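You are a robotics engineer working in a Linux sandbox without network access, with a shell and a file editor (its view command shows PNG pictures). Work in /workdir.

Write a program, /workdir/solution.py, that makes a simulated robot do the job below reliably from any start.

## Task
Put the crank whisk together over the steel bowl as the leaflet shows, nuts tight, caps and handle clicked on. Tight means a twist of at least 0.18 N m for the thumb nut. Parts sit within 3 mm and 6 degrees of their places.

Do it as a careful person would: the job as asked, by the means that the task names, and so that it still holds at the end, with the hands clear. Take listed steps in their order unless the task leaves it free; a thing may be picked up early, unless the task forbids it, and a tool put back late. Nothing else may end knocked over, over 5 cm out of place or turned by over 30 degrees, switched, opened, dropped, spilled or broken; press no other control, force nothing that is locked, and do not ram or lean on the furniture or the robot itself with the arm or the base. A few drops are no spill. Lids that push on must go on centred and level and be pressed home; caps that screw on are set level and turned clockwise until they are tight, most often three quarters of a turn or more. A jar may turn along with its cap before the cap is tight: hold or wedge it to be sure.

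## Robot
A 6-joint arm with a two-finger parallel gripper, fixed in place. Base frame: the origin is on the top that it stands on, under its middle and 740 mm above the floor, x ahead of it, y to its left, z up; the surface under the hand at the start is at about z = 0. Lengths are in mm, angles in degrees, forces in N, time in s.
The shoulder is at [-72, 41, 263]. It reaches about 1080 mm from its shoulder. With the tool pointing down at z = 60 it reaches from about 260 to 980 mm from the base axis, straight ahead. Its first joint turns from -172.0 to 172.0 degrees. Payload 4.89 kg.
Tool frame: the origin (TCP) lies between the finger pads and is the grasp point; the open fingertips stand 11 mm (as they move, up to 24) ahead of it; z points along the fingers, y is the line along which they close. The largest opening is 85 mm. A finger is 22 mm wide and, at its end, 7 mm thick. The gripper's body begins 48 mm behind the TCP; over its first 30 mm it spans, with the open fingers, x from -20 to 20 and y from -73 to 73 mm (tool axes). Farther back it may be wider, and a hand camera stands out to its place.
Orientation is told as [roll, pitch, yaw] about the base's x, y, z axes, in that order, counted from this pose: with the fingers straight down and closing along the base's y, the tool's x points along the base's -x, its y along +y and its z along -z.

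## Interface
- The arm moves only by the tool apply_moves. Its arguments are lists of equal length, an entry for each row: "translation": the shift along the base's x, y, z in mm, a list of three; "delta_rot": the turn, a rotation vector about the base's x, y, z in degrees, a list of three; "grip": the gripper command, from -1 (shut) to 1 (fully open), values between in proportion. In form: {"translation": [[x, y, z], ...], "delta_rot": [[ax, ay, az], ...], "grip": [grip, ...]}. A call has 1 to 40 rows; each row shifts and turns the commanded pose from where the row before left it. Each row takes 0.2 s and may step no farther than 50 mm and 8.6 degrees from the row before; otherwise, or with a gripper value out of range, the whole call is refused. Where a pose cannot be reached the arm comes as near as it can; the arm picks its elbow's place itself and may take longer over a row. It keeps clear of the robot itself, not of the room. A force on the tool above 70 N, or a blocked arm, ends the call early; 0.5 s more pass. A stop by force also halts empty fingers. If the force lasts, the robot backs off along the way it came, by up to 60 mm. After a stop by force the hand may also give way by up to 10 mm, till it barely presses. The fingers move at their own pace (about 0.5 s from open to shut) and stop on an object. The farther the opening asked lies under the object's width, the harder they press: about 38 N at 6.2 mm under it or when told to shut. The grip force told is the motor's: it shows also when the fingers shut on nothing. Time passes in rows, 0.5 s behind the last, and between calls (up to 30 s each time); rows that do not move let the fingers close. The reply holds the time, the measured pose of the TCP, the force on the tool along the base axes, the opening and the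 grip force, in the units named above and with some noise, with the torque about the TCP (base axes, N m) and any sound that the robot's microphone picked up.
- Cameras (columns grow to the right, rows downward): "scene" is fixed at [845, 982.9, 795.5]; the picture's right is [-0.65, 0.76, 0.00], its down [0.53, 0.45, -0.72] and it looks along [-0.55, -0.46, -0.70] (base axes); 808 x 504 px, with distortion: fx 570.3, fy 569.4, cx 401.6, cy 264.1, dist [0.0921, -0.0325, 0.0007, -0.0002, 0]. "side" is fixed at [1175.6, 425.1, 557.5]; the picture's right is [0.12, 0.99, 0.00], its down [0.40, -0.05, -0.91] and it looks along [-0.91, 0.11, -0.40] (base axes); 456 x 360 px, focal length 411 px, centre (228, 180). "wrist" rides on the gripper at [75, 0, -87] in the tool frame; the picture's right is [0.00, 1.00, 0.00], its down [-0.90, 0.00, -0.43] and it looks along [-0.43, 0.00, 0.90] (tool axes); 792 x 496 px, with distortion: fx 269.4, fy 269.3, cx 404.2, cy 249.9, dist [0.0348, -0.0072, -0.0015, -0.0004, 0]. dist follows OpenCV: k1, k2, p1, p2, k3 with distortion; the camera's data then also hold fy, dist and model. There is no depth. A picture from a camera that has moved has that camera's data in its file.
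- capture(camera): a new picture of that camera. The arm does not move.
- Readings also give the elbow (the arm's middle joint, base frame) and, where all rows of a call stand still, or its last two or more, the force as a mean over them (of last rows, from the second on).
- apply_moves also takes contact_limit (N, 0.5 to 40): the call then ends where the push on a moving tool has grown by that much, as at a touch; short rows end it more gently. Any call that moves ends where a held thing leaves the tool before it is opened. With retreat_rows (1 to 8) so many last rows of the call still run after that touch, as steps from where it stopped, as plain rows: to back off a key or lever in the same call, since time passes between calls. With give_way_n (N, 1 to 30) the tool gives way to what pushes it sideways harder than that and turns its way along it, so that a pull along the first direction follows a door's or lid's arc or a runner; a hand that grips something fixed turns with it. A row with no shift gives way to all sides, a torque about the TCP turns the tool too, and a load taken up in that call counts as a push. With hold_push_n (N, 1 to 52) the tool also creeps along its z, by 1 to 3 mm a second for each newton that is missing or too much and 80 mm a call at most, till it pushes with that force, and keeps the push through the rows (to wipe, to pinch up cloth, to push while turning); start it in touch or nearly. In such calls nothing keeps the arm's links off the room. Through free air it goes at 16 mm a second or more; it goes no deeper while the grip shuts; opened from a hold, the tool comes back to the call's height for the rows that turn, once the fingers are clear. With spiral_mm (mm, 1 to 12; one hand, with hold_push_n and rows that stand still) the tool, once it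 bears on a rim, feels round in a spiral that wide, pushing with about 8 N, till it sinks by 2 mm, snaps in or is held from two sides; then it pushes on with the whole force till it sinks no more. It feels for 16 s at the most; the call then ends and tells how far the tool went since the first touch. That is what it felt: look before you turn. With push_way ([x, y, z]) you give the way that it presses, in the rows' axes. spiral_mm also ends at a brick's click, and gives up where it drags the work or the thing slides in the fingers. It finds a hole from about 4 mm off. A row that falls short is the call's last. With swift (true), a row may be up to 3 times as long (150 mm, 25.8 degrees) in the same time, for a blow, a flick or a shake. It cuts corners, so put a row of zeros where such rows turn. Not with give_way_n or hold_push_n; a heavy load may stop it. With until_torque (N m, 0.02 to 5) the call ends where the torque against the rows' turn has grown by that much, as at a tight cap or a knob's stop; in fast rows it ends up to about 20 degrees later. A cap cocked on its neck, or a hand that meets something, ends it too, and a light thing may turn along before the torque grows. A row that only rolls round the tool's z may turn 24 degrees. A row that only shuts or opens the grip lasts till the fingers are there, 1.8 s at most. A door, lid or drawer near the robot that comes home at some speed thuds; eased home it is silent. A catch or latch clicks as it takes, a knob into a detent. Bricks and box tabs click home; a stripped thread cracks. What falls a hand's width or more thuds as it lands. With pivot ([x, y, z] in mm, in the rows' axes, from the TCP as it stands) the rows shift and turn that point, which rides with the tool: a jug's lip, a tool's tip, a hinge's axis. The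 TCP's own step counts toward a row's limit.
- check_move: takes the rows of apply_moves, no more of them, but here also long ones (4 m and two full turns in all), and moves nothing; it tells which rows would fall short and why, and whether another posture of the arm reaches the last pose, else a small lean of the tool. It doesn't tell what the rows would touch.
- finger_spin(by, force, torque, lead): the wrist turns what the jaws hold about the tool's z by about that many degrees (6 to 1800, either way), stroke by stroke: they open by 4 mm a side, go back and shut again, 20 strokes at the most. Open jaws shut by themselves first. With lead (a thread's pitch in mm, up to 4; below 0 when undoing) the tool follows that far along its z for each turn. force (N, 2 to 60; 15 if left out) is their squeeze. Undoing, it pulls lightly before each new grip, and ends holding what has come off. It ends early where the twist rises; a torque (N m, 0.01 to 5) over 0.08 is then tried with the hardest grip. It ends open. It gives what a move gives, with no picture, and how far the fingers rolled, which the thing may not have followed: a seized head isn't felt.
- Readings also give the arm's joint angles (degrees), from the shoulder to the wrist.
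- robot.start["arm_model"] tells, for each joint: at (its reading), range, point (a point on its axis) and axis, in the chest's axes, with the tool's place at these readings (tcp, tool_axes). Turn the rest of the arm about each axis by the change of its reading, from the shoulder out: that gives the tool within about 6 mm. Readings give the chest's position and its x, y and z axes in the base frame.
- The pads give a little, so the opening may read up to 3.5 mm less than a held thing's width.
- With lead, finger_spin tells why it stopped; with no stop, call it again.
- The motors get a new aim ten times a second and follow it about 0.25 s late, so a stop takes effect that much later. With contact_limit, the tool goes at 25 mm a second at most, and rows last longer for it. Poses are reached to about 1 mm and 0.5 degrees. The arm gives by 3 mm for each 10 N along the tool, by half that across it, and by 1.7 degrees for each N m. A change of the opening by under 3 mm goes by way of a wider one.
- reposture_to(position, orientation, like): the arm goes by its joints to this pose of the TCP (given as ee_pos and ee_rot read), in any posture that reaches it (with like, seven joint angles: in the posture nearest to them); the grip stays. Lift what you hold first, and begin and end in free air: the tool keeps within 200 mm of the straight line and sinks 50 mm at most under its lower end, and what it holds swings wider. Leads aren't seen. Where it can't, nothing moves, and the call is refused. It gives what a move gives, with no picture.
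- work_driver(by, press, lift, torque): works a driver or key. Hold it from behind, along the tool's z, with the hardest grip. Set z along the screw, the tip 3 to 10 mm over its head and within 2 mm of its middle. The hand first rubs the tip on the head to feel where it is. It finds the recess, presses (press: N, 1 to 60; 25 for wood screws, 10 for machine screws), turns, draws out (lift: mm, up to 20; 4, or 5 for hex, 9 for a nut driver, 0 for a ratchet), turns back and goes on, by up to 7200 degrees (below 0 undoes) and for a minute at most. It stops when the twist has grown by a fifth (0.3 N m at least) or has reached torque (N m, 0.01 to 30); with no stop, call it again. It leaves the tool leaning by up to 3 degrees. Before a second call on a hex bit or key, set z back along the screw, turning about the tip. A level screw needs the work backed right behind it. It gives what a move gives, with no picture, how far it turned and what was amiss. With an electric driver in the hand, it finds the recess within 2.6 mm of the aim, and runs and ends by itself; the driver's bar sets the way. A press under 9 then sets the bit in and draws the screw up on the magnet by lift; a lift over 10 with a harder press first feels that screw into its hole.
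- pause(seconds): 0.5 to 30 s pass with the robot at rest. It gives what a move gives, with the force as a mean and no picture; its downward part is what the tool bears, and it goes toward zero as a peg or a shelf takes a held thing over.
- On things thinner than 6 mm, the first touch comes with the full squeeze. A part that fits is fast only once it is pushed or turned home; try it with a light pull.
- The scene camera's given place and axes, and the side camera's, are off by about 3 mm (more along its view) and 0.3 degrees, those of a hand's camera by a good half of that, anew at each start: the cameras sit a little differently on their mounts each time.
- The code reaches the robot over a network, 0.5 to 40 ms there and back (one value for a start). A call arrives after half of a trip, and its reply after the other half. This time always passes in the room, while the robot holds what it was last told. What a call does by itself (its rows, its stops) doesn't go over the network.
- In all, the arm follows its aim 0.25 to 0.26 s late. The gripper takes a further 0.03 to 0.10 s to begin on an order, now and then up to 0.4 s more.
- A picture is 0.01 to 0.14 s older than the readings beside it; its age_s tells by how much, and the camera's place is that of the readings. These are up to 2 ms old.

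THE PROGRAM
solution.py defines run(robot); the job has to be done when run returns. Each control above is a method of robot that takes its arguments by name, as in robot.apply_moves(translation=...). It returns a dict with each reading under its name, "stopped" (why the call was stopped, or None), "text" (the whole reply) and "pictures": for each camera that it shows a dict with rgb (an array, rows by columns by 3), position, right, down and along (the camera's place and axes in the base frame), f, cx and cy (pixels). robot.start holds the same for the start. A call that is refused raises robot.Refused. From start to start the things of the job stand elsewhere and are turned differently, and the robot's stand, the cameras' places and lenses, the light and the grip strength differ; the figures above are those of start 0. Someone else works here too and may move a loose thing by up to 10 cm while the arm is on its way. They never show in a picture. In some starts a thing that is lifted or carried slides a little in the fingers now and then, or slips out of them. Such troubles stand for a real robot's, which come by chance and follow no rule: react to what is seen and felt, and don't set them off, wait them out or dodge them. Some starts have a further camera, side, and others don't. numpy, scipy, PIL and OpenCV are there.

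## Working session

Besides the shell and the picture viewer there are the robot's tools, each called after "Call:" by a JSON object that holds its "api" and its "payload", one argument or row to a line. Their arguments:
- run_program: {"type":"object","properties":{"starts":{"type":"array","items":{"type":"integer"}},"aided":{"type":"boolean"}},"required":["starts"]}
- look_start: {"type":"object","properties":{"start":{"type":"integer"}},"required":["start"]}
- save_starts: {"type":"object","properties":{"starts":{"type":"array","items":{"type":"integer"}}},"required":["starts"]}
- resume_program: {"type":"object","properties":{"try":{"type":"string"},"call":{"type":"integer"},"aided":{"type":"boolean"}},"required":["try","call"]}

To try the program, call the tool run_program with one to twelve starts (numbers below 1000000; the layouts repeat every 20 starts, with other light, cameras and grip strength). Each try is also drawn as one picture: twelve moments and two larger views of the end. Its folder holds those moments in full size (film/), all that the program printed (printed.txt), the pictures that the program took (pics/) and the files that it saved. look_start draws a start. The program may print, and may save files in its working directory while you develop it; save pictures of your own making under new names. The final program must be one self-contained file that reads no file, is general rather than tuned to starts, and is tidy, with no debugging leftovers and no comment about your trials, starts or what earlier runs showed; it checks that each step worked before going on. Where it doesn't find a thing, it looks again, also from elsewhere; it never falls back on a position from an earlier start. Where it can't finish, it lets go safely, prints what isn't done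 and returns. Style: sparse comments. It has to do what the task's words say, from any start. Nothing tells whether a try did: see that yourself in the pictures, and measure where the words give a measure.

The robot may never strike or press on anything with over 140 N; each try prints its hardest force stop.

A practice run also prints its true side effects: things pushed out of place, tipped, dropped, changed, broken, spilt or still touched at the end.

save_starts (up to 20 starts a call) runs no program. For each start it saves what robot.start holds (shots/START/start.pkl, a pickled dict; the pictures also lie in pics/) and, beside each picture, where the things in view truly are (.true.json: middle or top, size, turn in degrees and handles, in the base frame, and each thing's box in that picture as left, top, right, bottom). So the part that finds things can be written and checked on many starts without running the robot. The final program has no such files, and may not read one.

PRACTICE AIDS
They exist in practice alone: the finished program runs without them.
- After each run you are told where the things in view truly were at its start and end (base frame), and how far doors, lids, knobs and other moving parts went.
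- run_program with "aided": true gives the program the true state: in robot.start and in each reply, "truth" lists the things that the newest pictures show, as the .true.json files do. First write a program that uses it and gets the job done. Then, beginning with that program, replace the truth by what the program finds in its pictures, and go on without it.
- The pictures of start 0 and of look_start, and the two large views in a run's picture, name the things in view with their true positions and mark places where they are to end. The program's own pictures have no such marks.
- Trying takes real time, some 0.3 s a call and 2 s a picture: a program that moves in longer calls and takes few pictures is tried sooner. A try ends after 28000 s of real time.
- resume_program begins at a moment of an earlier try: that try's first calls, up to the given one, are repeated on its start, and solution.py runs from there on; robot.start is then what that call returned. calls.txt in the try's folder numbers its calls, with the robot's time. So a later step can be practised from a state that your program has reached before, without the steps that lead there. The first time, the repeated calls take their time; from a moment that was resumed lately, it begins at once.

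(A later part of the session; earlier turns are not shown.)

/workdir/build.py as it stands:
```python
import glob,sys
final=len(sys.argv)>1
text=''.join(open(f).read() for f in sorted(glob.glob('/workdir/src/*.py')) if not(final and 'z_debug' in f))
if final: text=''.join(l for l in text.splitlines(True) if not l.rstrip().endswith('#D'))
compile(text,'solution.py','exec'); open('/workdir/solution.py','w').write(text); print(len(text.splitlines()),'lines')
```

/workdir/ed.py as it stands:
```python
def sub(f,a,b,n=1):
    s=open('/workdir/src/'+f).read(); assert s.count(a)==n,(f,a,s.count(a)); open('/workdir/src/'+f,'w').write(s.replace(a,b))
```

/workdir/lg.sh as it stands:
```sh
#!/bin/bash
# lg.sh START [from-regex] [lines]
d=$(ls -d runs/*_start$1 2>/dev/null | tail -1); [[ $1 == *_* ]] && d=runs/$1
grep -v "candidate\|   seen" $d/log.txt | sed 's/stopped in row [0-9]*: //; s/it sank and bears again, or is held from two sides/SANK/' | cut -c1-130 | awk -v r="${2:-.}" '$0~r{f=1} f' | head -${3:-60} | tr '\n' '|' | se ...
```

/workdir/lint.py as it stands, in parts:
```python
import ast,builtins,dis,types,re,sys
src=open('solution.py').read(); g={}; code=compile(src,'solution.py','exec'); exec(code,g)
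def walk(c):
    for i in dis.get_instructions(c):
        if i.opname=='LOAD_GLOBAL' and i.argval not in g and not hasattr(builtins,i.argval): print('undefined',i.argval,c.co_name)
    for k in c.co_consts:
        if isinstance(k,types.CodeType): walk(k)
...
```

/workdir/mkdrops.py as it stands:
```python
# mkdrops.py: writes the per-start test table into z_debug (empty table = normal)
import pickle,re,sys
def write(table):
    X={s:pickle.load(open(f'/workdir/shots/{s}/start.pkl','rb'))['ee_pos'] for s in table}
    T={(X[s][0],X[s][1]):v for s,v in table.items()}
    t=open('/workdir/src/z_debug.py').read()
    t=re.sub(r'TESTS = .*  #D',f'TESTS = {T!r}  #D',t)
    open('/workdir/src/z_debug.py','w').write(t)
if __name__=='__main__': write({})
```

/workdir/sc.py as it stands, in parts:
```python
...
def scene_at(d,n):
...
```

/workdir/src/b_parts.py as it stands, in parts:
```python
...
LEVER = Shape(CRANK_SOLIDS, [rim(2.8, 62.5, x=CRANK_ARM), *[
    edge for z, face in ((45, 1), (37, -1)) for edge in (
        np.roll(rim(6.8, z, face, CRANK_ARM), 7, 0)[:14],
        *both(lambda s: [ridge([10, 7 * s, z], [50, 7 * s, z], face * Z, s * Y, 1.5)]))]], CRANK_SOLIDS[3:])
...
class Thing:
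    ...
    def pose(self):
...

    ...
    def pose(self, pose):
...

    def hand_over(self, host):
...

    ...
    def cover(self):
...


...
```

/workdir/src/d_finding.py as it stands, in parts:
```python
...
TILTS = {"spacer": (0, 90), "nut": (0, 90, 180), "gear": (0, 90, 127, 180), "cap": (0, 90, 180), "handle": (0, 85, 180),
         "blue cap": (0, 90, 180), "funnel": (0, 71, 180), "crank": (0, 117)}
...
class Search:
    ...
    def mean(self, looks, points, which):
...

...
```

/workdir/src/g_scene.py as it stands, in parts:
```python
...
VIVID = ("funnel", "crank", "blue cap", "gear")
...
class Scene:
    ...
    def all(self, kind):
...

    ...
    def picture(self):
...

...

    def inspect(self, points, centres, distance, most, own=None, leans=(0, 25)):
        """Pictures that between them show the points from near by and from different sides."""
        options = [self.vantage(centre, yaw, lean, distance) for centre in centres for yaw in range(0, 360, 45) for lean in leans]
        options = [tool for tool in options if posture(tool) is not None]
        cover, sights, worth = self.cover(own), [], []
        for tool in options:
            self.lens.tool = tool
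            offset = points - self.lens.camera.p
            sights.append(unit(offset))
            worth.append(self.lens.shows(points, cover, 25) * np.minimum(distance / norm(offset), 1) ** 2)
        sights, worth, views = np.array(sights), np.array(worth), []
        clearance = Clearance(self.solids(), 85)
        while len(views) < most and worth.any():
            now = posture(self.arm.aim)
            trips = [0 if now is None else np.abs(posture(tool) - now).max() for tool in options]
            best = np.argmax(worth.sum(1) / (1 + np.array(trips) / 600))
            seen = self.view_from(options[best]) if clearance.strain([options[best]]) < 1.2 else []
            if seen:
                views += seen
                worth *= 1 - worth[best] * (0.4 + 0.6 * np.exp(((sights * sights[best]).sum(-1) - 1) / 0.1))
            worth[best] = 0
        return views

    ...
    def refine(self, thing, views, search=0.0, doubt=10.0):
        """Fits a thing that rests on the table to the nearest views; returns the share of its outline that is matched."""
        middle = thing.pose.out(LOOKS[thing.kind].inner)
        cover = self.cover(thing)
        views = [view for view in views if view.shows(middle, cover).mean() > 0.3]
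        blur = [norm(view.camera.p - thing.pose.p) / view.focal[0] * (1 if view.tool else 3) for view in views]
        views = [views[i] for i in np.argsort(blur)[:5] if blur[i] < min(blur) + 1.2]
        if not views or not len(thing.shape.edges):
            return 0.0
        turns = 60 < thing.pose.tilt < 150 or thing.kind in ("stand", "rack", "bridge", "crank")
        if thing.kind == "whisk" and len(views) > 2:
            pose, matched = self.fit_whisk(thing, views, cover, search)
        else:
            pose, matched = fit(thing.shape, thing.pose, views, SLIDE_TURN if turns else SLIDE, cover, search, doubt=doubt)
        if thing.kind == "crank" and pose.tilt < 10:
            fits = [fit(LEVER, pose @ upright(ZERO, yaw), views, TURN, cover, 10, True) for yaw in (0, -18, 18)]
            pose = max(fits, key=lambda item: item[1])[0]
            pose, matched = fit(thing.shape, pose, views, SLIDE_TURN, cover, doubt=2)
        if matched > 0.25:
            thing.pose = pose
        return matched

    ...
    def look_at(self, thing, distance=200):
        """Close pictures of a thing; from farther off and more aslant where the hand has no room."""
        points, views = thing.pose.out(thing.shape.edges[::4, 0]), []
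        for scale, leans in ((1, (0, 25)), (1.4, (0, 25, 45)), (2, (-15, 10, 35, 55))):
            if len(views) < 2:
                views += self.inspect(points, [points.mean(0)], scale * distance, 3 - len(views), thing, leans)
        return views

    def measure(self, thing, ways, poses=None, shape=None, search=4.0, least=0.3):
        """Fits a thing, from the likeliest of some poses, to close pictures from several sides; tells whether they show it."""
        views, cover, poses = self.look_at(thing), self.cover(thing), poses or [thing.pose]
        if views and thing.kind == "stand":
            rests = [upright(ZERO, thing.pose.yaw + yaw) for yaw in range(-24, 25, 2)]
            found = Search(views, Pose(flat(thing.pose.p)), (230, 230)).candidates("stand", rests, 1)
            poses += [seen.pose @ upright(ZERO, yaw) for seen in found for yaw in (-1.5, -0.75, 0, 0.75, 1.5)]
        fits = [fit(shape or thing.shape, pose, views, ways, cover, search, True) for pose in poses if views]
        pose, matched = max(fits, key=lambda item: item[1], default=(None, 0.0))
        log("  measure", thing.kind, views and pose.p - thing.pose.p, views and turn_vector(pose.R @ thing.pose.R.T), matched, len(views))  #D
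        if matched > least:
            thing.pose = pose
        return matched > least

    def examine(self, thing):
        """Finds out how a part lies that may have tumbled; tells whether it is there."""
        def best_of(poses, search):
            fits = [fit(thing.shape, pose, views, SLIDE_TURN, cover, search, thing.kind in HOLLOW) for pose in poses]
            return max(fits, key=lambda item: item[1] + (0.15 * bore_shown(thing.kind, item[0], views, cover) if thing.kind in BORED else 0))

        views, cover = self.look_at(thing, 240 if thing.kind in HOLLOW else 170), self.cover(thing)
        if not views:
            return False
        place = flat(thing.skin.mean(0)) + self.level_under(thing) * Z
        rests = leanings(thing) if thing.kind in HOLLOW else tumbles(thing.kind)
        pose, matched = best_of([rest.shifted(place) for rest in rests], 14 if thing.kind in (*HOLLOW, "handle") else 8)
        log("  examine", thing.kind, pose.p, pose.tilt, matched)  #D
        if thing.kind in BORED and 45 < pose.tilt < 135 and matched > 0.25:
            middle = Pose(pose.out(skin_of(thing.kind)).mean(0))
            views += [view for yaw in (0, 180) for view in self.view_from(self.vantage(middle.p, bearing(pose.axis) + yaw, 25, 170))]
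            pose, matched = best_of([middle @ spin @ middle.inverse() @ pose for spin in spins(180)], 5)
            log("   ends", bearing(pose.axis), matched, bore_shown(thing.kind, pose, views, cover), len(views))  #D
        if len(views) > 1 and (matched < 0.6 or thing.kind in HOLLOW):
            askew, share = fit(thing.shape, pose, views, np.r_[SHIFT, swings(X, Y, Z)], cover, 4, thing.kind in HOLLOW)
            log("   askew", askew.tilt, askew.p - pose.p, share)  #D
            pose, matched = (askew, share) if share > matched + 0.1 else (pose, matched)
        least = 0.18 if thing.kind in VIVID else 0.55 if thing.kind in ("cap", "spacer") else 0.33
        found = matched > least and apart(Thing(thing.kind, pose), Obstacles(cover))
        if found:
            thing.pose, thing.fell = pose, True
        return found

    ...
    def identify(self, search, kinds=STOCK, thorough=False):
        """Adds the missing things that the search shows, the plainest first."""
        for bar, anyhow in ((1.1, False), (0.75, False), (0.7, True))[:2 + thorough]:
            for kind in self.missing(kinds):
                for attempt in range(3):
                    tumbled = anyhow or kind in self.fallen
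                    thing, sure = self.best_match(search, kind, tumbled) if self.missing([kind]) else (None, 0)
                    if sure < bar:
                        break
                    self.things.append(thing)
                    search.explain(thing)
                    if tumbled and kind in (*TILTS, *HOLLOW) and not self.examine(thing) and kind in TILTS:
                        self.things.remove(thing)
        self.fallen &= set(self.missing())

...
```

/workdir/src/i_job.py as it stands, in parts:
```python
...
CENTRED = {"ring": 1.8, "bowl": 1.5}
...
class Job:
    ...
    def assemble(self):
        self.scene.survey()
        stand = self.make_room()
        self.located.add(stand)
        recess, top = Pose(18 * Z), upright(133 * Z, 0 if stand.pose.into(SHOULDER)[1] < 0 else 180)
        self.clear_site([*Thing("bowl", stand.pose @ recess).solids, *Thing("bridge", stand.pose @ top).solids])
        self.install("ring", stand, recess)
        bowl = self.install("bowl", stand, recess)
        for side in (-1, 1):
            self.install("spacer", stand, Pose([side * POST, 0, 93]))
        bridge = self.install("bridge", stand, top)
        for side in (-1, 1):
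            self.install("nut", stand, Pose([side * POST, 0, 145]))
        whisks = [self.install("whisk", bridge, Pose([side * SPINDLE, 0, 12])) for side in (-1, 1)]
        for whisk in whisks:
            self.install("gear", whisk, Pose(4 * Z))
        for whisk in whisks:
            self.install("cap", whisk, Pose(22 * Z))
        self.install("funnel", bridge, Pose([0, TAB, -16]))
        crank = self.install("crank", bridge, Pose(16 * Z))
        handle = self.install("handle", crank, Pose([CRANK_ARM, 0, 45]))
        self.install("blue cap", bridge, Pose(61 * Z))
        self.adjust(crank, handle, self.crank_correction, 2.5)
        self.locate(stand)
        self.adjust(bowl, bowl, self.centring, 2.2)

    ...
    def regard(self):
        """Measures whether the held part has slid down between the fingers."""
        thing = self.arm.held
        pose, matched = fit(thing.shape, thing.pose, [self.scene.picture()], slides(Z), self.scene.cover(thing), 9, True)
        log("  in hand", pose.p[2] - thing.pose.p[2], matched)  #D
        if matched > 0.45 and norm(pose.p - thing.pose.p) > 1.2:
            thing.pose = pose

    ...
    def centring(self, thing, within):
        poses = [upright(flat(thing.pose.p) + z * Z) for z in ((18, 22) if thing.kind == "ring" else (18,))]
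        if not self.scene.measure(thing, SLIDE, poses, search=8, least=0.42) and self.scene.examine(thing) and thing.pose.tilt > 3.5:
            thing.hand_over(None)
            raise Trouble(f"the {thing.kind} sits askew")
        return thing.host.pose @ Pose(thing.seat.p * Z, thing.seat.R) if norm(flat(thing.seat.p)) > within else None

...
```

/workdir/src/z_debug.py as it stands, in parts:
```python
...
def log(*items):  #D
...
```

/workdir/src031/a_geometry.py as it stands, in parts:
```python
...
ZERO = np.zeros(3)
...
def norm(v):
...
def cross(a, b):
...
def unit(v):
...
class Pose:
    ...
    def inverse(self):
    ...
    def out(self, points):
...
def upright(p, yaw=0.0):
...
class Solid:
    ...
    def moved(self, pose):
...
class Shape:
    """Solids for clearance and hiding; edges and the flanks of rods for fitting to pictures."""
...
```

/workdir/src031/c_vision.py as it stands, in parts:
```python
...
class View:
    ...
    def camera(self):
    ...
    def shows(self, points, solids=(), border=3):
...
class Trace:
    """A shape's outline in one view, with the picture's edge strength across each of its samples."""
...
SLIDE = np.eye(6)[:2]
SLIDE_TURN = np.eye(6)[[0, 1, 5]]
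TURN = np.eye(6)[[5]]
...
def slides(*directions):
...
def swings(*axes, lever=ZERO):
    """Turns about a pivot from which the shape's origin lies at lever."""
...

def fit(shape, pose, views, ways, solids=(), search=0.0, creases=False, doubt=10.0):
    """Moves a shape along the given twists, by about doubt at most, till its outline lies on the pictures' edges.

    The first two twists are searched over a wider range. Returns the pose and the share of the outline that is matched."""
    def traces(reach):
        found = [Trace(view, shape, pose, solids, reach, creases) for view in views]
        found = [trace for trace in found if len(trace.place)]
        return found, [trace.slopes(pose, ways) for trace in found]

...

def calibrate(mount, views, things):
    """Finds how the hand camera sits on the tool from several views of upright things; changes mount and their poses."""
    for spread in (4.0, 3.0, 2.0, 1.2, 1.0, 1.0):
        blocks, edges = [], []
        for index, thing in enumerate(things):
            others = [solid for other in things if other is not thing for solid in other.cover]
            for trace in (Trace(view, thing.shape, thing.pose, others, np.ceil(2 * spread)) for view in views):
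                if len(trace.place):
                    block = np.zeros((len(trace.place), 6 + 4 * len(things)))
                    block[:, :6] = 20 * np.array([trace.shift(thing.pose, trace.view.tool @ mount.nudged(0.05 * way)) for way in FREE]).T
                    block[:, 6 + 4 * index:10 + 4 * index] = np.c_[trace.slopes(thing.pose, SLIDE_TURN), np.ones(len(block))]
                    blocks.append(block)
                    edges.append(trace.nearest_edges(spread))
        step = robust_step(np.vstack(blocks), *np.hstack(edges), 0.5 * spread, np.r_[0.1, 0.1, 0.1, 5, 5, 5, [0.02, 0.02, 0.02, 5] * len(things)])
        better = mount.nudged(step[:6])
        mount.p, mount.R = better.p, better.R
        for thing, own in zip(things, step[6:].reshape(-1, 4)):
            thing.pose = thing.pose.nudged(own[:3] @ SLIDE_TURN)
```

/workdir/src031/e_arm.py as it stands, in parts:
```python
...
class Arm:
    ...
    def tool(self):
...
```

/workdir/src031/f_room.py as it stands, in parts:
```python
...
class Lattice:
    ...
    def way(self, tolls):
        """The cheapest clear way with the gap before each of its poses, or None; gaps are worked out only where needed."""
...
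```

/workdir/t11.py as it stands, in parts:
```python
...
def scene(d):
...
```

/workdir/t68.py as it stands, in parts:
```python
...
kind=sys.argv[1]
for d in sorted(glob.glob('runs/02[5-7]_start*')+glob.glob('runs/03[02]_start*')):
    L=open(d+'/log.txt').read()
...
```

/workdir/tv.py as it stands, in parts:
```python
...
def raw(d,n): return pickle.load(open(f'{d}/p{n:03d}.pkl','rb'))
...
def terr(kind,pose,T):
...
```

```bash
cd /workdir; python3 tr.py 032_start4 | cut -c1-1500; python3 tr.py 032_start6 | cut -c1-900;  ./lg.sh 032_start9 "^== cap 0" 400 | cut -c1-900; tail -5 runs/032_start6/log.txt
```

```text
== cap 0 1040.80 130.92|plan cap 0 0 16 34 1.88 ([0 0 40.0])|pic 92|confirm [424.1 -339.3 0] [0 -0.2 0] 0.95|width 15.70 16|pic 93|held [0.1 0 0] 0.66|TEST DROP cap 70 60|pic 94|in hand -0.08 0.78|! call 278 None heard: thud|TROUBLE test drop
== cap 1 1066.50 137.13|pic 95|pic 97|gone ()|plan cap 0 8 16 34 3.36 ([0 0 40.0])|pic 98|confirm [392.6 -202.2 0] [-0.1 -0.1 0] 0.95|width 15.90 16|pic 99
== bridge 0 352.10 83.13|plan bridge 0 0 8 26 6.80 ([0 0 40.0])|pic 48|confirm [551.9 -20.9 0] [0.2 0 0] 0.96|width 7.90 8|pic 49|held [1.1 0 0] 0.19|TEST DROP bridge 15 50|pic 50|in hand 0.28 0.82|TROUBLE test drop
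== bridge 1 374.90 85.60|pic 51|pic 53|gone ()|pic 54|pic 56|examine bridge [443.7 -565.7 0] 0 0.98|askew 0.08 [-0.1 -0.1 0.3] 0.96|plan bridge 0 0 41.50 62 1.37 ([0 0 40.0])|pic 57|confirm [443.8 -565.6 0] [0.1 0.1 0] 0.99|width 41 41.50|pic 58|held [-0.1 0 0] 0.95|TEST DROP bridge 0 30|pic 59|in hand 0.18 0.81|TROUBLE test drop
== bridge 2 447.20 121.92|pic 60|pic 62|measure bridge [0 0 15.3] [0 0 0] 0.09 3|pic 63|pic 65|gone ((crank 0.57))|pic 66|pic 68|examine bridge [591.3 -168.8 83.7] 26 0.13|askew 26.34 [0.2 0.3 -0.4] 0.13|plan bridge 0 15 8 26 15.04 ([0 0 40.0])|pic 69|confirm [596.1 -175.0 18.0] [0 0 0] 0.14|pic 70|pic 72|gone ((whisk 0.61))|pic 73|pic 75|examine bridge [601.3 -8.4 0] 0 0.94|askew 0.15 [0 0 -0.1] 0.94|TROUBLE it is not where it was
== bridge 3 545.40 200.28|plan bridge 0 0 41.50 62 1.52 ([0 0 40.0])|pic 76|confirm [601.3 -8.5 0] [0 -0.1 0] 0.98|width 40.70 41.50|pic 77
== cap 0 1545.40 218.61|plan cap 0 0 16 34 1.92 ([0 0 40.0])|pic 140|confirm [708.7 74.2 0] [-0.1 0.2 0] 0.98|width 15.90 16|pic 141|held [-0.4 0 0] 0.56|TEST DROP cap 80 30|no way to drop|pic 142|in hand 0 0.72|! call 461 None heard: snap|at [0.1 -0.5 0.3] [-0.1 0.8 1.2]|pic 143|share 1
== cap 0 1576.60 222.92|plan cap 0 0 16 34 1.94 ([0 0 40.0])|pic 144|confirm [650.5 -18.5 0] [-0.2 0.1 0] 0.97|width 16.10 16|pic 145|held [-0.4 0 0] 0.55|TEST DROP cap 50 60|pic 146|in hand -0.24 0.67|! call 471 None heard: thud|TROUBLE test drop 
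== cap 1 1594.50 225.66|pic 147|pic 148|pic 149|gone ()|pic 150|pic 151|pic 152|examine cap [554.7 -74.8 7.7] 90 0.78|way None|ends 147.41 0.79 1 3|plan cap 90 90 16 34 13.24 ([0 0 40.0])|pic 153|confirm [555.0 -75.0 7.7] [0.3 -0.1 0] 0.89|width 15.20 16|pic 154|held [-0.2 0 0] 0.55|pic 155|in hand -0.24 0.66|pic 156|pic 157|pic 158|examine cap [682.4 -51.5 7.7] 90 0.67|pic 159|pic 160|ends -95.68 0.78 0.78 5|plan cap 90 60 16 34 16.48 ([0 0 40.0])|pic 161|confirm [682.6 -51.4 7.7] [0.2 0 0] 0.99|width 16.10 16|pic 162|held [-1.1 0 0.7] 0.88|pic 163|in hand 0.36 0.65|pic 164|pic 165|pic 166|examine cap [680.7 9.7 0] 0 0.98|plan cap 0 0 16 34 1.92 ([0 0 40.0])|pic 167|confirm [680.7 9.6 0] [0 -0.1 0] 0.98|width 15.70 16|pic 168|held [0 0 0] 0.63|pic 169|in hand -0.02 0.77|! call 517 None heard: snap|at [-0.4 -0.3 0.6] [-1.8 0.4 3.2]|pic 170|share 1
== funnel 0 1746.40 265.15|plan funnel 0 0 58 76 1.17 ([0 0 70.0])|pic 171|confirm [830.6 301.5 84.0] [-0.4 -0.1 0] 0.74|width 56.80 58|pic 172|held [-0.3 0 0] 0.61|pic 173|in hand 1.32 0.69|at [-0.9 0.4 4.9] [-0.4 0.5 -0.2]|at [-0.3 0.2 1.1] [-1.8 0.2 7.0]|at [-0.3 0.2 1.1] [-1.8 0.4 7.0]|pic 174|share 0.89
== crank 0 1782.70 267.92|plan crank 0 0 21.50 39.50 2.86 ([0 0 40.0])|pic 175|confirm [511.5 122.3 0] [0 0 0] 0.07|pic 176|pic 177|pic 178|gone ()|TROUBLE it is not where it was 
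== crank 1 1797.10 274.04|plan crank 0 8 21.50 39.50 3.68 ([0 0 40.0])|pic 179|confirm [513.5 47.6 0] [-0.9 0.1 0] 0.57|width 22 21.50|pic 180|held [0.3 0 0] 0.43|pic 181|in hand -0.45 0.44|at [0.2 -0.3 22.5] [-0.4 -3.6 0.4]|at [0.2 -0.4 8.5] [-1.9 -4.2 0.2]|at [-0.2 -0.4 1.0] [-2.3 -2.1 2.0]|at [-0.1 -0.4 1.0] [-3.1 -3.9 6.4]|pic 182|share 0.92
== handle 0 1840 278.60|pic 183|pic 184|pic 185|measure crank [0 0 0] [0 0 -1.7] 0.39 3|plan handle 0 8 22.50 40.50 2.51 ([0 0 40.0])|pic 186|confirm [661.2 208.5 0] [0.1 0.5 0] 0.60|width 24.40 22.50|pic 187|held [-0.4 0 -0.1] 0.47|TEST DROP handle 80 20|no way to drop|pic 188|in hand 0.06 0.61|at [-0.7 -0.2 11.2] [0.9 0 -0.3]|! call 576 None heard: snap|at [-0.1 0.2 0.3] [-0.4 -1.3 4.6]|pic 189|share 0.90
== blue cap 0 1900.70 292.86|plan blue cap 0 0 21 39 2.15 ([0 0 40.0])|pic 190|confirm [745.5 184.3 0] [0.1 0.3 0] 0.92|width 20.80 21|pic 191|held [0.3 0 0] 0.75|TEST DROP blue cap 80 20|no way to drop|pic 192|in hand -0.19 0.77|at [0 0.2 2.7] [-2.0 1.0 8.3]|at [0.2 0.1 2.8] [-1.9 0.3 7.3]|push 10 [0.2 0 2.7] [-3.2 -0.2 9.1]|! call 594 None heard: snap|push 14 [-0.3 0.2 1.7] [-4.6 0.7 15.6]|pic 193|share 1|pic 194|pic 195|pic 196|measure crank [0 0 0] [0 0 -0.6] 0.58 3|adjust crank [0 0 16.0] -2.29|pic 197|pic 198|pic 199|measure stand [-4.0 -0.2 0] [0 0 -1.0] 0.52 3|pic 200|pic 201|pic 202|measure bowl [2.6 0.3 0] [0 0 1.0] 0.57 3|adjust bowl [-0.2 3.1 18.0] 92.11|way 0.14|pic 203|pic 204|pic 205|measure bowl [-0.6 0.2 0] [0 0 0] 0.60 3|adjust bowl [-0.2 -0.6 18.0] 92.11|END 2021.80 314.37 325 MB|
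<run_path>.Missing: the test ends here

END 998.20 210.24 295 MB
   way None
   way None
```

```bash
cd /workdir; grep -h "measure stand" runs/0{25,27,30,31,32}_*/log.txt | awk '{$1="";$2="";print}' | sed 's/\[0.0 0.0 //; s/ 0.0\]/]/' | paste - - - - ; python3 rv.py 032_start9 3 0.66 - 197 198 199 200 201 202
```

```text
  [3.2 0.1] 0.1] 0.42 3	  [0.9 0.4] 0.4] 0.55 3	  [2.4 0.2] 0.5] 0.60 3	  [0.1 -0.0] 0.0] 0.60 3
  [0.0 -0.1] 0.0] 0.61 3	  [0.0 0.1] -0.0] 0.64 3	  [-5.1 -0.4] -0.0] 0.72 3	  [-1.1 8.6] -3.7] 0.43 3
  [-0.3 0.2] -0.2] 0.50 3	  [2.3 -11.5] 5.4] 0.65 3	  [0.1 0.0] -0.0] 0.72 3	  [-0.4 0.2] 0.7] 0.53 3
  [-7.5 -1.9] 0.4] 0.70 3	  [-0.2 -0.3] 0.1] 0.68 3	  [0.6 0.5] -0.1] 0.61 3	  [-0.0 -0.3] 0.1] 0.69 3
  [-0.0 0.2] -0.1] 0.67 3	  [0.2 -0.2] -0.0] 0.60 3	  [-0.7 -0.9] -0.3] 0.51 3	  [-0.9 0.0] 0.1] 0.60 3
  [-0.5 0.0] -0.1] 0.65 3	  [34.7 -0.2] 0.3] 0.67 3	  [-0.5 -0.0] -0.1] 0.65 3	  [-0.7 0.1] 0.0] 0.47 3
  [-2.3 -0.1] 0.2] 0.60 3	  [-0.2 0.4] 0.3] 0.68 3	  [-8.1 5.4] -0.8] 0.65 3	  [-0.5 1.9] 0.2] 0.54 3
  [3.1 -11.7] 5.0] 0.63 3	  [-0.0 -0.3] 0.1] 0.75 3	  [-4.7 -1.7] -0.3] 0.70 3	  [-0.7 0.8] -0.1] 0.68 3
  [-0.3 -1.4] 0.2] 0.46 3	  [-1.0 -0.5] 0.3] 0.73 3	  [-0.1 0.2] 0.1] 0.69 3	  [-1.3 0.3 -0.0] 0.1] 0.65 3
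  [-1.6 1.0] 0.3] 0.61 3	  [-0.2 0.1] -0.1] 0.53 3	  [-0.1 0.1] 0.3] 0.68 3	  [-0.8 -1.5] 0.3] 0.66 3
  [-2.0 0.3] 0.1] 0.62 3	  [-2.8 3.4 -0.0] 1.8] 0.72 3	  [0.1 0.1] -0.0] 0.69 3	  [-4.0 -0.2] -1.0] 0.52 3
```

View /workdir/v/a.png

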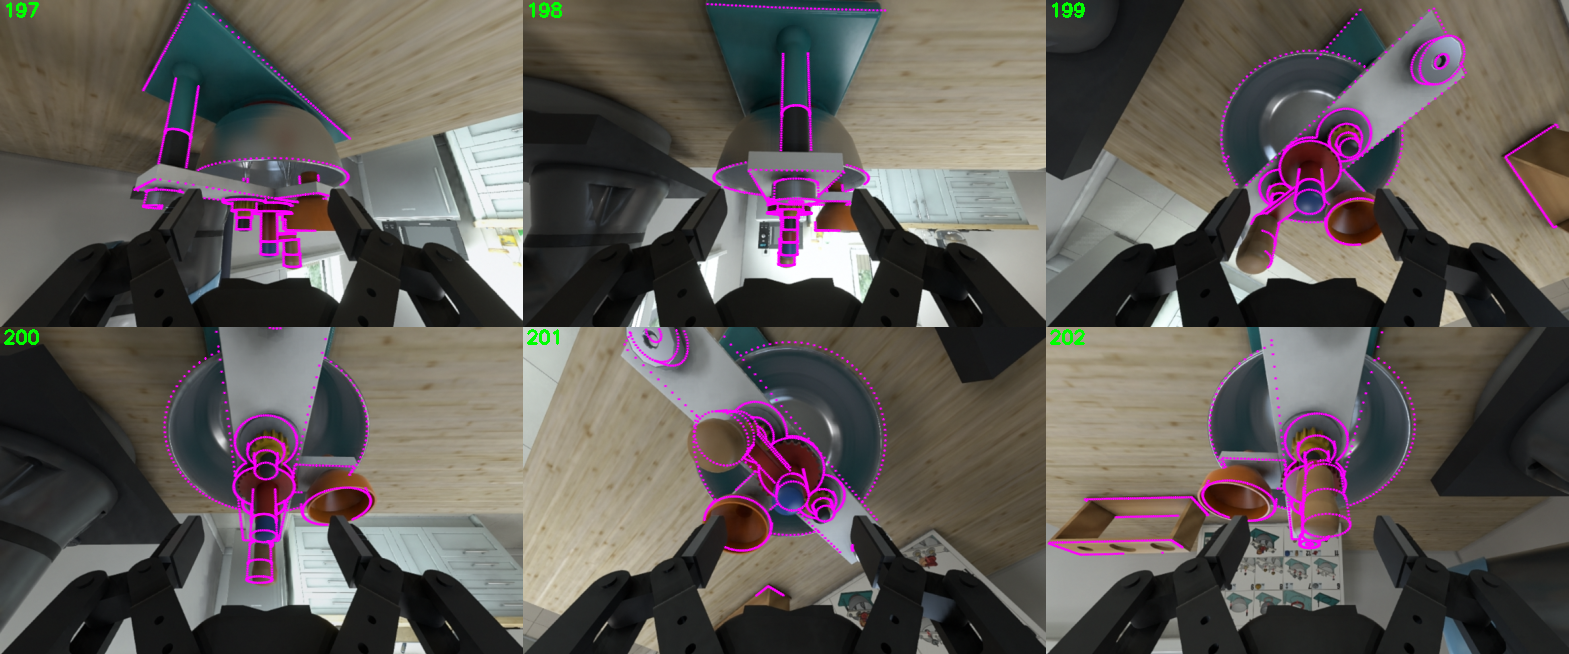

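```bash
cd /workdir; cat > t69.py <<'E'
from tv import *
import re
rows=[]
for d in sorted(glob.glob('runs/02[5-7]_start*')+glob.glob('runs/03[02]_start*')):
    L=open(d+'/log.txt').read(); i=L.rfind('== blue cap')
    m=re.search(r'((?:   pic \d+\n)+)  measure stand.*?\n(?:.*?\n)??((?:   pic \d+\n)+)  measure bowl',L[i:]) if i>0 else None
    if not m: continue
    A=[int(x) for x in re.findall(r'\d+',m.group(1))][-3:]; B=[int(x) for x in re.findall(r'\d+',m.group(2))]
    sc,v=scene_at(d,A[0]); VA=[pic(d,n) for n in A]; VB=[pic(d,n) for n in B]
    T=sum((x.truth or [] for x in VA+VB),[])
    stand,bridge,bowl=(sc.all(k)[0] for k in ('stand','bridge','bowl'))
    def e(k,P):
        r=terr(k,P,T); return r[0][:2] if r else np.full(2,np.nan)
    s0=stand.pose
    old=Pose(*[t for t in raw(d,B[0])['state']['things'] if t[0]=='stand'][0][1:3])
    def best(shape,pose,views,cover): return max((fit(shape,pose@upright(ZERO,y),views,SLIDE_TURN,cover,8,True) for y in (0,-1.5,1.5)),key=lambda i:i[1])
    b,mb=best(bridge.shape,bridge.pose,VB,sc.cover(bridge)); sb=b@bridge.seat.inverse()
    s6,m6=best(stand.shape,s0,VA+VB,sc.cover(stand))
    E=bridge.shape.edges; moved=np.concatenate([bridge.seat.out(E[:,:1]),E[:,1:]@bridge.seat.R.T],1)
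    comp=Shape(stand.shape.solids,[stand.shape.edges,moved],stand.shape.flanks,stand.shape.cover+[s.moved(bridge.seat) for s in bridge.shape.cover])
    c,mc=best(comp,s0,VA+VB,sc.cover(stand,bridge)); c3,mc3=best(comp,s0,VB,sc.cover(stand,bridge))
    w,mw=fit(bowl.shape,bowl.pose,VB,SLIDE,sc.cover(bowl),8,True)
    r=[e('stand',s0),e('stand',old),e('stand',sb),e('stand',s6),e('stand',c),e('stand',c3),e('bowl',w)]; rows.append(r)
    print(d[5:].replace('_start',':'),*[x.round(1) for x in r],f'{mb:.2f} {m6:.2f} {mc:.2f} {mw:.2f}')
R=np.array(rows); print('prior old bridge stand6 comp6 comp3 bowl'); print('rms',np.sqrt(np.nanmean((R**2).sum(-1),0)),'max',np.nanmax(norm(R),0))
D=R-R[:,-1:]; print('diff rms',np.sqrt(np.nanmean((D**2).sum(-1),0)),'max',np.nanmax(norm(D),0))
E
python3 t69.py
```

```text
027:3 [-0.1  0.3] [0.1 0.6] [-0.1  0.1] [0.1 0.5] [-0.1  0.2] [-0.1  0.1] [-0.4  0.1] 0.78 0.67 0.70 0.70
030:20 [-1.5 -1.8] [-0.8 -0.9] [-1.5 -2.2] [-0.8 -1. ] [-1.5 -2.2] [-1.5 -2.2] [0.1 0.2] 0.61 0.51 0.44 0.62
030:24 [-0.9 -0.2] [-0.  -0.3] [-0.9 -0.3] [-0.2 -0.3] [-0.7 -0.5] [-0.7 -0.5] [0.4 0.1] 0.74 0.64 0.67 0.57
030:27 [-0.6 -0.5] [-0.  -0.6] [-0.5 -0.7] [-0.1 -0.5] [-0.3 -0.7] [-0.5 -0.7] [-0.4  0.1] 0.66 0.64 0.64 0.53
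030:30 [-0.6  0.1] [-0.1  0.1] [-0.7  0.3] [-0.1  0.2] [-0.5  0. ] [-0.8  0.3] [-0.6  0.4] 0.63 0.63 0.62 0.54
030:31 [-0.7  0.2] [-0.   0.1] [-0.9  0.5] [0.  0.1] [-0.9  0.1] [-1.  -0.1] [ 0.3 -0.3] 0.61 0.47 0.50 0.54
030:32 [-2.   0.2] [0.3 0.3] [-2.   0.2] [-0.1  0.4] [-1.9  0.8] [-2.   0.3] [-0.3 -0. ] 0.88 0.57 0.60 0.61
030:34 [-0.2  0.3] [ 0.1 -0.1] [-0.3  0.2] [ 0.1 -0.1] [ 0. -0.] [-0.4  0.2] [-0.2 -0.4] 0.75 0.65 0.66 0.54
030:35 [-0.7  2.2] [-0.2  0.3] [-0.5  1.8] [-0.1  0.5] [-0.6  1.8] [1.  2.2] [ 0.6 -0.6] 0.56 0.54 0.49 0.61
030:36 [-0.1 -0.4] [-0.1 -0.2] [ 0. -0.] [-0.1 -0.2] [-0.1 -0.2] [ 0. -0.] [0.4 0.5] 0.88 0.75 0.77 0.59
030:39 [-0.7  0.4] [ 0.  -0.4] [-0.5  0.5] [ 0.1 -0.4] [-0.1  0.3] [-0.1  0.6] [0.4 0.3] 0.81 0.68 0.63 0.68
032:9 [-1.9  0.3] [2.1 0.4] [-1.7  0.1] [2.1 0.4] [-1.7  0. ] [-1.7  0.1] [-0.1  0.4] 0.76 0.52 0.49 0.60
prior old bridge stand6 comp6 comp3 bowl
rms [1.37 0.78 1.33 0.79 1.3  1.39 0.52] max [2.39 2.12 2.6  2.12 2.64 2.6  0.9 ]
diff rms [1.58 1.02 1.51 1.02 1.51 1.5  0.  ] max [3.16 2.17 2.84 2.17 2.88 2.85 0.  ]
```

```bash
cd /workdir
python3 - <<'E'
from ed import sub
sub('g_scene.py','''        else:
            pose, matched = fit(thing.shape, thing.pose, views, SLIDE_TURN if turns else SLIDE, cover, search, doubt=doubt)
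        if thing.kind == "crank" and pose.tilt < 10:
            fits = [fit(LEVER, pose @ upright(ZERO, yaw), views, TURN, cover, 10, True) for yaw in (0, -18, 18)]
            pose = max(fits, key=lambda item: item[1])[0]
''','''        else:
            seeds = [thing.pose @ upright(ZERO, yaw) for yaw in ((0, -1.3, 1.3, -2.6, 2.6) if thing.kind == "stand" else (0,))]
            pose, matched = best_fit(thing.shape, seeds, views, SLIDE_TURN if turns else SLIDE, cover, search, doubt=doubt)
        if thing.kind == "crank" and pose.tilt < 10:
            pose = best_fit(LEVER, [pose @ upright(ZERO, yaw) for yaw in (0, -18, 18)], views, TURN, cover, 10, True)[0]
''')
sub('c_vision.py','''def calibrate(mount''','''def best_fit(shape, poses, *arguments, **options):
    return max((fit(shape, pose, *arguments, **options) for pose in poses), key=lambda item: item[1])


def calibrate(mount''')
sub('g_scene.py','''        points, views = thing.pose.out(thing.shape.edges[::4, 0]), []
        for scale, leans in ((1, (0, 25)), (1.4, (0, 25, 45)), (2, (-15, 10, 35, 55))):
            if len(views) < 2:
                views += self.inspect(points, [points.mean(0)], scale * distance, 3 - len(views), thing, leans)
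        return views
''','''        views = []
        points = thing.pose.out(thing.shape.edges[::4, 0])
        ends = [points[side * (points - thing.pose.p) @ thing.pose.R[:, 0] > 40] for side in (-1, 1)]
        for part, count in [(end, 2) for end in ends] if thing.kind == "stand" else [(points, 3)]:
            seen = []
            for scale, leans in ((1, (0, 25)), (1.4, (0, 25, 45)), (2, (-15, 10, 35, 55))):
                if len(seen) < count - 1:
                    seen += self.inspect(part, [part.mean(0)], scale * distance, count - len(seen), thing, leans)
            views += seen
        return views
''')
sub('g_scene.py','''        """Close pictures of a thing; from farther off and more aslant where the hand has no room."""''','''        """Close pictures of a thing, or of both ends of the stand; from farther off and more aslant where the hand has no room."""''')
sub('g_scene.py','''        fits = [fit(shape or thing.shape, pose, views, ways, cover, search, True) for pose in poses if views]
        pose, matched = max(fits, key=lambda item: item[1], default=(None, 0.0))
''','''        pose, matched = best_fit(shape or thing.shape, poses, views, ways, cover, search, True) if views else (None, 0.0)
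''')
sub('g_scene.py','''        least = 0.18 if thing.kind in VIVID else 0.55 if thing.kind in ("cap", "spacer") else 0.33
''','''        least = 0.18 if thing.kind in VIVID else 0.55 if thing.kind in ("cap", "spacer") else 0.3
''')
sub('g_scene.py','''and not self.examine(thing) and kind in TILTS:''','''and not self.examine(thing):''')
sub('i_job.py','''        self.located.add(stand)
''','')
sub('i_job.py','''        """Measures whether the held part has slid down between the fingers."""
        thing = self.arm.held
        pose, matched = fit(thing.shape, thing.pose, [self.scene.picture()], slides(Z), self.scene.cover(thing), 9, True)
        log("  in hand", pose.p[2] - thing.pose.p[2], matched)  #D
        if matched > 0.45 and norm(pose.p - thing.pose.p) > 1.2:
''','''        """Measures whether the held part has slid down between the fingers, or swung round in them."""
        thing = self.arm.held
        views, cover, least = [self.scene.picture()], self.scene.cover(thing), 0.45
        pose, matched = fit(thing.shape, thing.pose, views, slides(Z), cover, 9, True)
        log("  in hand", pose.p[2] - thing.pose.p[2], matched)  #D
        if matched < least and thing.kind in CENTRED:
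            (pose, matched), least = fit(thing.shape, thing.pose, views, dangling(thing.pose, self.arm.tool), cover, 16, True, 6), 0.4
            log("  swung", pose.p - thing.pose.p, pose.tilt, matched)  #D
        if matched > least and norm(pose.p - thing.pose.p) > 1.2:
''')
sub('c_vision.py','''def fit(shape, pose, views''','''def dangling(pose, tool):
    """The twists by which a part that is held by its rim may give way."""
    closing, lever = tool.R[:, 1], pose.p - tool.p
    return np.r_[swings(Z, unit(cross(Z, closing)), lever=lever), slides(Z), swings(closing, lever=lever)]


def fit(shape, pose, views''')
sub('i_job.py','''        if not self.scene.measure(thing, SLIDE, poses, search=8, least=0.42) and self.scene.examine(thing) and thing.pose.tilt > 3.5:
            thing.hand_over(None)
''','''        seated = self.scene.measure(thing, SLIDE, poses, search=8, least=0.42) and thing.pose.p[2] < 20
        if not seated and self.scene.examine(thing) and (thing.pose.tilt > 3.5 or thing.pose.p[2] > 21.5):
            self.located.discard(thing.host)
            thing.hand_over(None)
''')
E
python3 mkdrops.py; python3 build.py; grep -n "22.0\]" runs/0{25,27,30,31}_*/log.txt | grep "adjust ring"; grep -n "def loose" -A3 src/g_scene.py | head -5
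```

```text
2289 lines
runs/030_start32/log.txt:70:  adjust ring [1.3 -1.4 22.0] -140.00
343:    def loose(self, kind):
344-        """The parts of this kind that are not built in yet; looks all over the table if none is known."""
345-        for attempt in range(3):
346-            found = [thing for thing in self.all(kind) if thing.host is None]
```

```bash
cd /workdir; cat > t70.py <<'E'
from tv import *
import copy,time
for d in sorted(glob.glob('runs/03[01]_start*'))+['runs/032_start9']:
    n=count(d); sc,v=scene_at(d,n)
    def picture(sc=sc):
        w=copy.copy(sc.lens); w.tool=sc.arm.tool; return w
    sc.picture=picture; sc.arm.reply={'stopped':None}; sc.arm.grip=lambda o:None
    stand=sc.all('stand')[0]; t=time.process_time()
    V=sc.look_at(stand); cover=sc.cover(stand)
    out=[]
    for w in V:
        tr=Trace(w,stand.shape,stand.pose,cover,1,True); x=tr.place[:,0]
        out.append(f"{(x<-40).sum()}/{(x>40).sum()}@{norm(w.camera.p-stand.pose.p):.0f}")
    print(d[5:],out,f'{time.process_time()-t:.1f}s')
E
python3 t70.py
```

```text
030_start20 ['106/27@305', '153/0@398', '63/107@301', '19/153@356'] 1.8s
030_start24 ['106/30@334', '139/19@387', '0/152@312'] 1.4s
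030_start27 ['0/0@254', '0/152@309'] 1.1s
030_start30 ['107/21@338', '152/19@390', '0/152@309'] 1.4s
030_start31 ['152/19@390', '109/0@372', '0/152@309'] 0.9s
030_start32 ['134/0@412', '105/0@372', '0/0@253'] 1.5s
030_start34 ['106/0@372', '107/58@328', '19/152@390', '55/107@328'] 0.7s
030_start35 ['107/6@299', '0/133@401', '19/153@401'] 1.0s
030_start36 ['107/1@299', '153/19@376', '0/153@392', '0/107@299'] 1.0s
030_start39 ['0/0@249', '34/107@319', '19/153@356'] 1.1s
031_start40 ['152/0@317', '29/107@318', '5/153@405'] 1.1s
031_start41 ['133/0@413', '106/61@321', '33/152@335', '0/153@387'] 1.1s
031_start42 ['211/147@322', '210/0@293', '0/184@255', '0/165@197'] 0.4s
031_start43 ['152/19@390', '103/0@372', '19/152@392', '58/107@332'] 1.1s
031_start44 ['107/0@372', '153/19@393', '0/152@311', '0/0@254'] 1.1s
031_start45 ['153/0@410', '153/19@402', '0/152@317', '0/133@322'] 1.3s
031_start46 ['152/0@311', '61/107@323', '19/153@387'] 0.9s
031_start47 ['152/0@384', '107/58@329', '58/107@332', '19/152@392'] 1.2s
031_start48 ['0/0@255', '0/152@310', '0/0@255'] 1.3s
031_start49 ['133/0@323', '0/152@310', '0/0@255'] 1.3s
032_start9 ['133/0@323', '118/0@297', '0/133@324'] 1.3s
```

```bash
cd /workdir; python3 - <<'E'
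from ed import sub
sub('g_scene.py','''    def inspect(self, points, centres, distance, most, own=None, leans=(0, 25)):
        """Pictures that between them show the points from near by and from different sides."""''','''    def inspect(self, points, centres, distance, most, own=None, leans=(0, 25)):
        """Pictures that between them show the points, or a good part of their own thing, from near by and from different sides."""''')
sub('g_scene.py','''            worth.append(self.lens.shows(points, cover, 25) * np.minimum(distance / norm(offset), 1) ** 2)
''','''            shown = self.lens.shows(points, cover, 25)
            worth.append(shown * np.minimum(distance / norm(offset), 1) ** 2 * (own is None or shown.mean() > 0.2))
''')
sub('g_scene.py','''        views = []
        points = thing.pose.out(thing.shape.edges[::4, 0])
        ends = [points[side * (points - thing.pose.p) @ thing.pose.R[:, 0] > 40] for side in (-1, 1)]
        for part, count in [(end, 2) for end in ends] if thing.kind == "stand" else [(points, 3)]:
            seen = []
            for scale, leans in ((1, (0, 25)), (1.4, (0, 25, 45)), (2, (-15, 10, 35, 55))):
                if len(seen) < count - 1:
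                    seen += self.inspect(part, [part.mean(0)], scale * distance, count - len(seen), thing, leans)
            views += seen
''','''        points, views = thing.shape.edges[::4, 0], []
        parts = [points[(side * points[:, 0] > 40) & (points[:, 2] < 20)] for side in (-1, 1)] if thing.kind == "stand" else [points]
        for part in map(thing.pose.out, parts):
            seen = []
            for scale, leans in ((1, (0, 25)), (1.4, (0, 25, 45)), (2, (-15, 10, 35, 55))):
                if len(seen) < 2:
                    seen += self.inspect(part, [part.mean(0)], scale * distance, 4 - len(parts) - len(seen), thing, leans)
            views += seen
''')
E
python3 t70.py
```

```text
030_start20 ['134/0@382', '153/12@394', '15/107@299', '19/153@339'] 2.0s
030_start24 ['106/19@324', '117/0@351', '0/116@351', '19/153@385'] 1.8s
030_start27 ['107/19@319', '152/19@378', '57/107@313', '0/118@351'] 1.2s
030_start30 ['116/0@351', '152/19@378', '19/153@378', '55/107@313'] 1.2s
030_start31 ['120/0@351', '152/19@378', '0/114@351', '19/152@381'] 1.1s
030_start32 ['116/0@351', '134/0@402', '19/153@331', '26/107@308'] 0.9s
030_start34 ['116/0@351', '152/19@378', '55/107@312', '0/152@366'] 1.0s
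030_start35 ['107/107@379', '46/0@437', '13/152@333', '0/134@385'] 1.2s
030_start36 ['107/0@278', '115/0@350', '0/153@375', '19/153@359'] 1.3s
030_start39 ['152/0@379', '153/20@345', '15/107@299', '0/106@347'] 0.8s
031_start40 ['153/0@382', '153/9@394', '0/133@306', '0/152@383'] 2.0s
031_start41 ['116/0@351', '133/0@402', '0/153@369', '39/152@320'] 1.4s
031_start42 ['203/122@307', '164/0@245', '0/164@235', '121/203@307'] 0.7s
031_start43 ['107/21@319', '115/0@351', '19/107@317', '0/118@351'] 1.6s
031_start44 ['116/0@351', '153/19@382', '0/116@351', '19/153@385'] 1.4s
031_start45 ['153/19@337', '134/0@383', '19/152@352', '0/153@378'] 1.9s
031_start46 ['153/19@373', '91/0@341', '19/152@324', '0/121@351'] 1.3s
031_start47 ['107/21@320', '107/21@319', '0/116@351', '19/152@381'] 1.9s
031_start48 ['107/20@321', '123/0@351', '22/107@315', '0/111@351'] 1.4s
031_start49 ['107/20@319', '152/0@368', '0/117@351', '19/152@376'] 2.3s
032_start9 ['121/0@351', '153/19@377', '59/107@308', '0/112@351'] 1.6s
```

```bash
cd /workdir; cat > t71.py <<'E'
from tv import *
import copy,time,re
for d in sorted(glob.glob('runs/030_start*')):
    L=open(d+'/log.txt').read(); out=[]
    for m in re.finditer(r'((?:   pic \d+\n)+)  measure (\S+)',L):
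        if m.group(2)=='stand': continue
        N=[int(x) for x in re.findall(r'\d+',m.group(1))][-3:]
        sc,v=scene_at(d,N[0])
        def picture(sc=sc):
            w=copy.copy(sc.lens); w.tool=sc.arm.tool; return w
        sc.picture=picture; sc.arm.reply={'stopped':None}; sc.arm.grip=lambda o:None
        C=sc.all(m.group(2))
        if not C: continue
        t=min(C,key=lambda t:-(t.host is not None))
        V=sc.look_at(t); pts=t.pose.out(t.shape.edges[::4,0])
        out.append(m.group(2)[:2]+':'+'/'.join(f"{w.shows(pts,sc.cover(t),25).mean()*100:.0f}" for w in V))
    print(d[9:],*out)
E
python3 t71.py
```

```text
start20 ri:67/67/67 bo:97/97/97 bo:97/97/97 br:84/84/80 wh:57/57/57 wh:57/48/48 br:33/32/28 cr:94/84/81 cr:68/56/56 bo:63/57/57
start24 ri:67/67/67 bo:97/97/93 bo:97/97/93 br:86/83/85 wh:57/57/57 wh:57/57/57 cr:96/91/88 cr:68/70/59 bo:67/67/53
start27 ri:67/67/67 bo:97/97/93 br:86/84/84 wh:57/57/57 wh:57/57/57 cr:96/89/88 cr:68/68/63 bo:67/53/57
start30 ri:67/67/67 bo:97/97/97 bo:97/97/97 br:81/84/84 wh:57/57/57 wh:57/49/48 cr:95/89/89 cr:68/68/63 bo:67/50/57
start31 ri:67/67/67 bo:97/97/93 bo:97/97/93 br:86/84/84 wh:57/57/57 wh:57/49/48 cr:94/89/89 cr:68/68/62 bo:60/60/50 bo:60/60/57
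start32 ri:67/67/67 ri:67/67/67 bo:97/97/93 bo:97/97/93 br:86/84/79 wh:57/57/57 wh:57/48/48 cr:94/87/85 cr:65/61/56 bo:60/63/57
start34 ri:67/67/67 bo:97/97/97 bo:97/97/97 br:81/84/84 wh:57/57/57 wh:57/57/57 wh:57/48/48 cr:95/88/88 cr:68/67/61 bo:57/60/60
start35 ri:67/67/67 bo:97/97/93 bo:97/97/93 br:86/85/79 br:86/84/79 wh:57/57/57 wh:57/49/48 cr:95/83/82 cr:68/57/62 bo:60/63/57
start36 ri:67/67/67 bo:97/97/97 bo:97/97/97 br:86/86/83 wh:57/57/57 wh:57/49/57 cr:94/91/83 cr:68/68/68 bo:67/60/67
start39 ri:67/67/67 bo:97/97/93 bo:97/97/93 bo:97/97/93 br:84/84/84 wh:57/57/57 wh:57/49/48 cr:95/89/85 cr:68/69/60 bo:60/67/53
```

```bash
cd /workdir; python3 mkdrops.py; python3 build.py; python3 lint.py | tail -5; rm -rf src033; cp -r src src033
```

```text
2289 lines
longest 146
```

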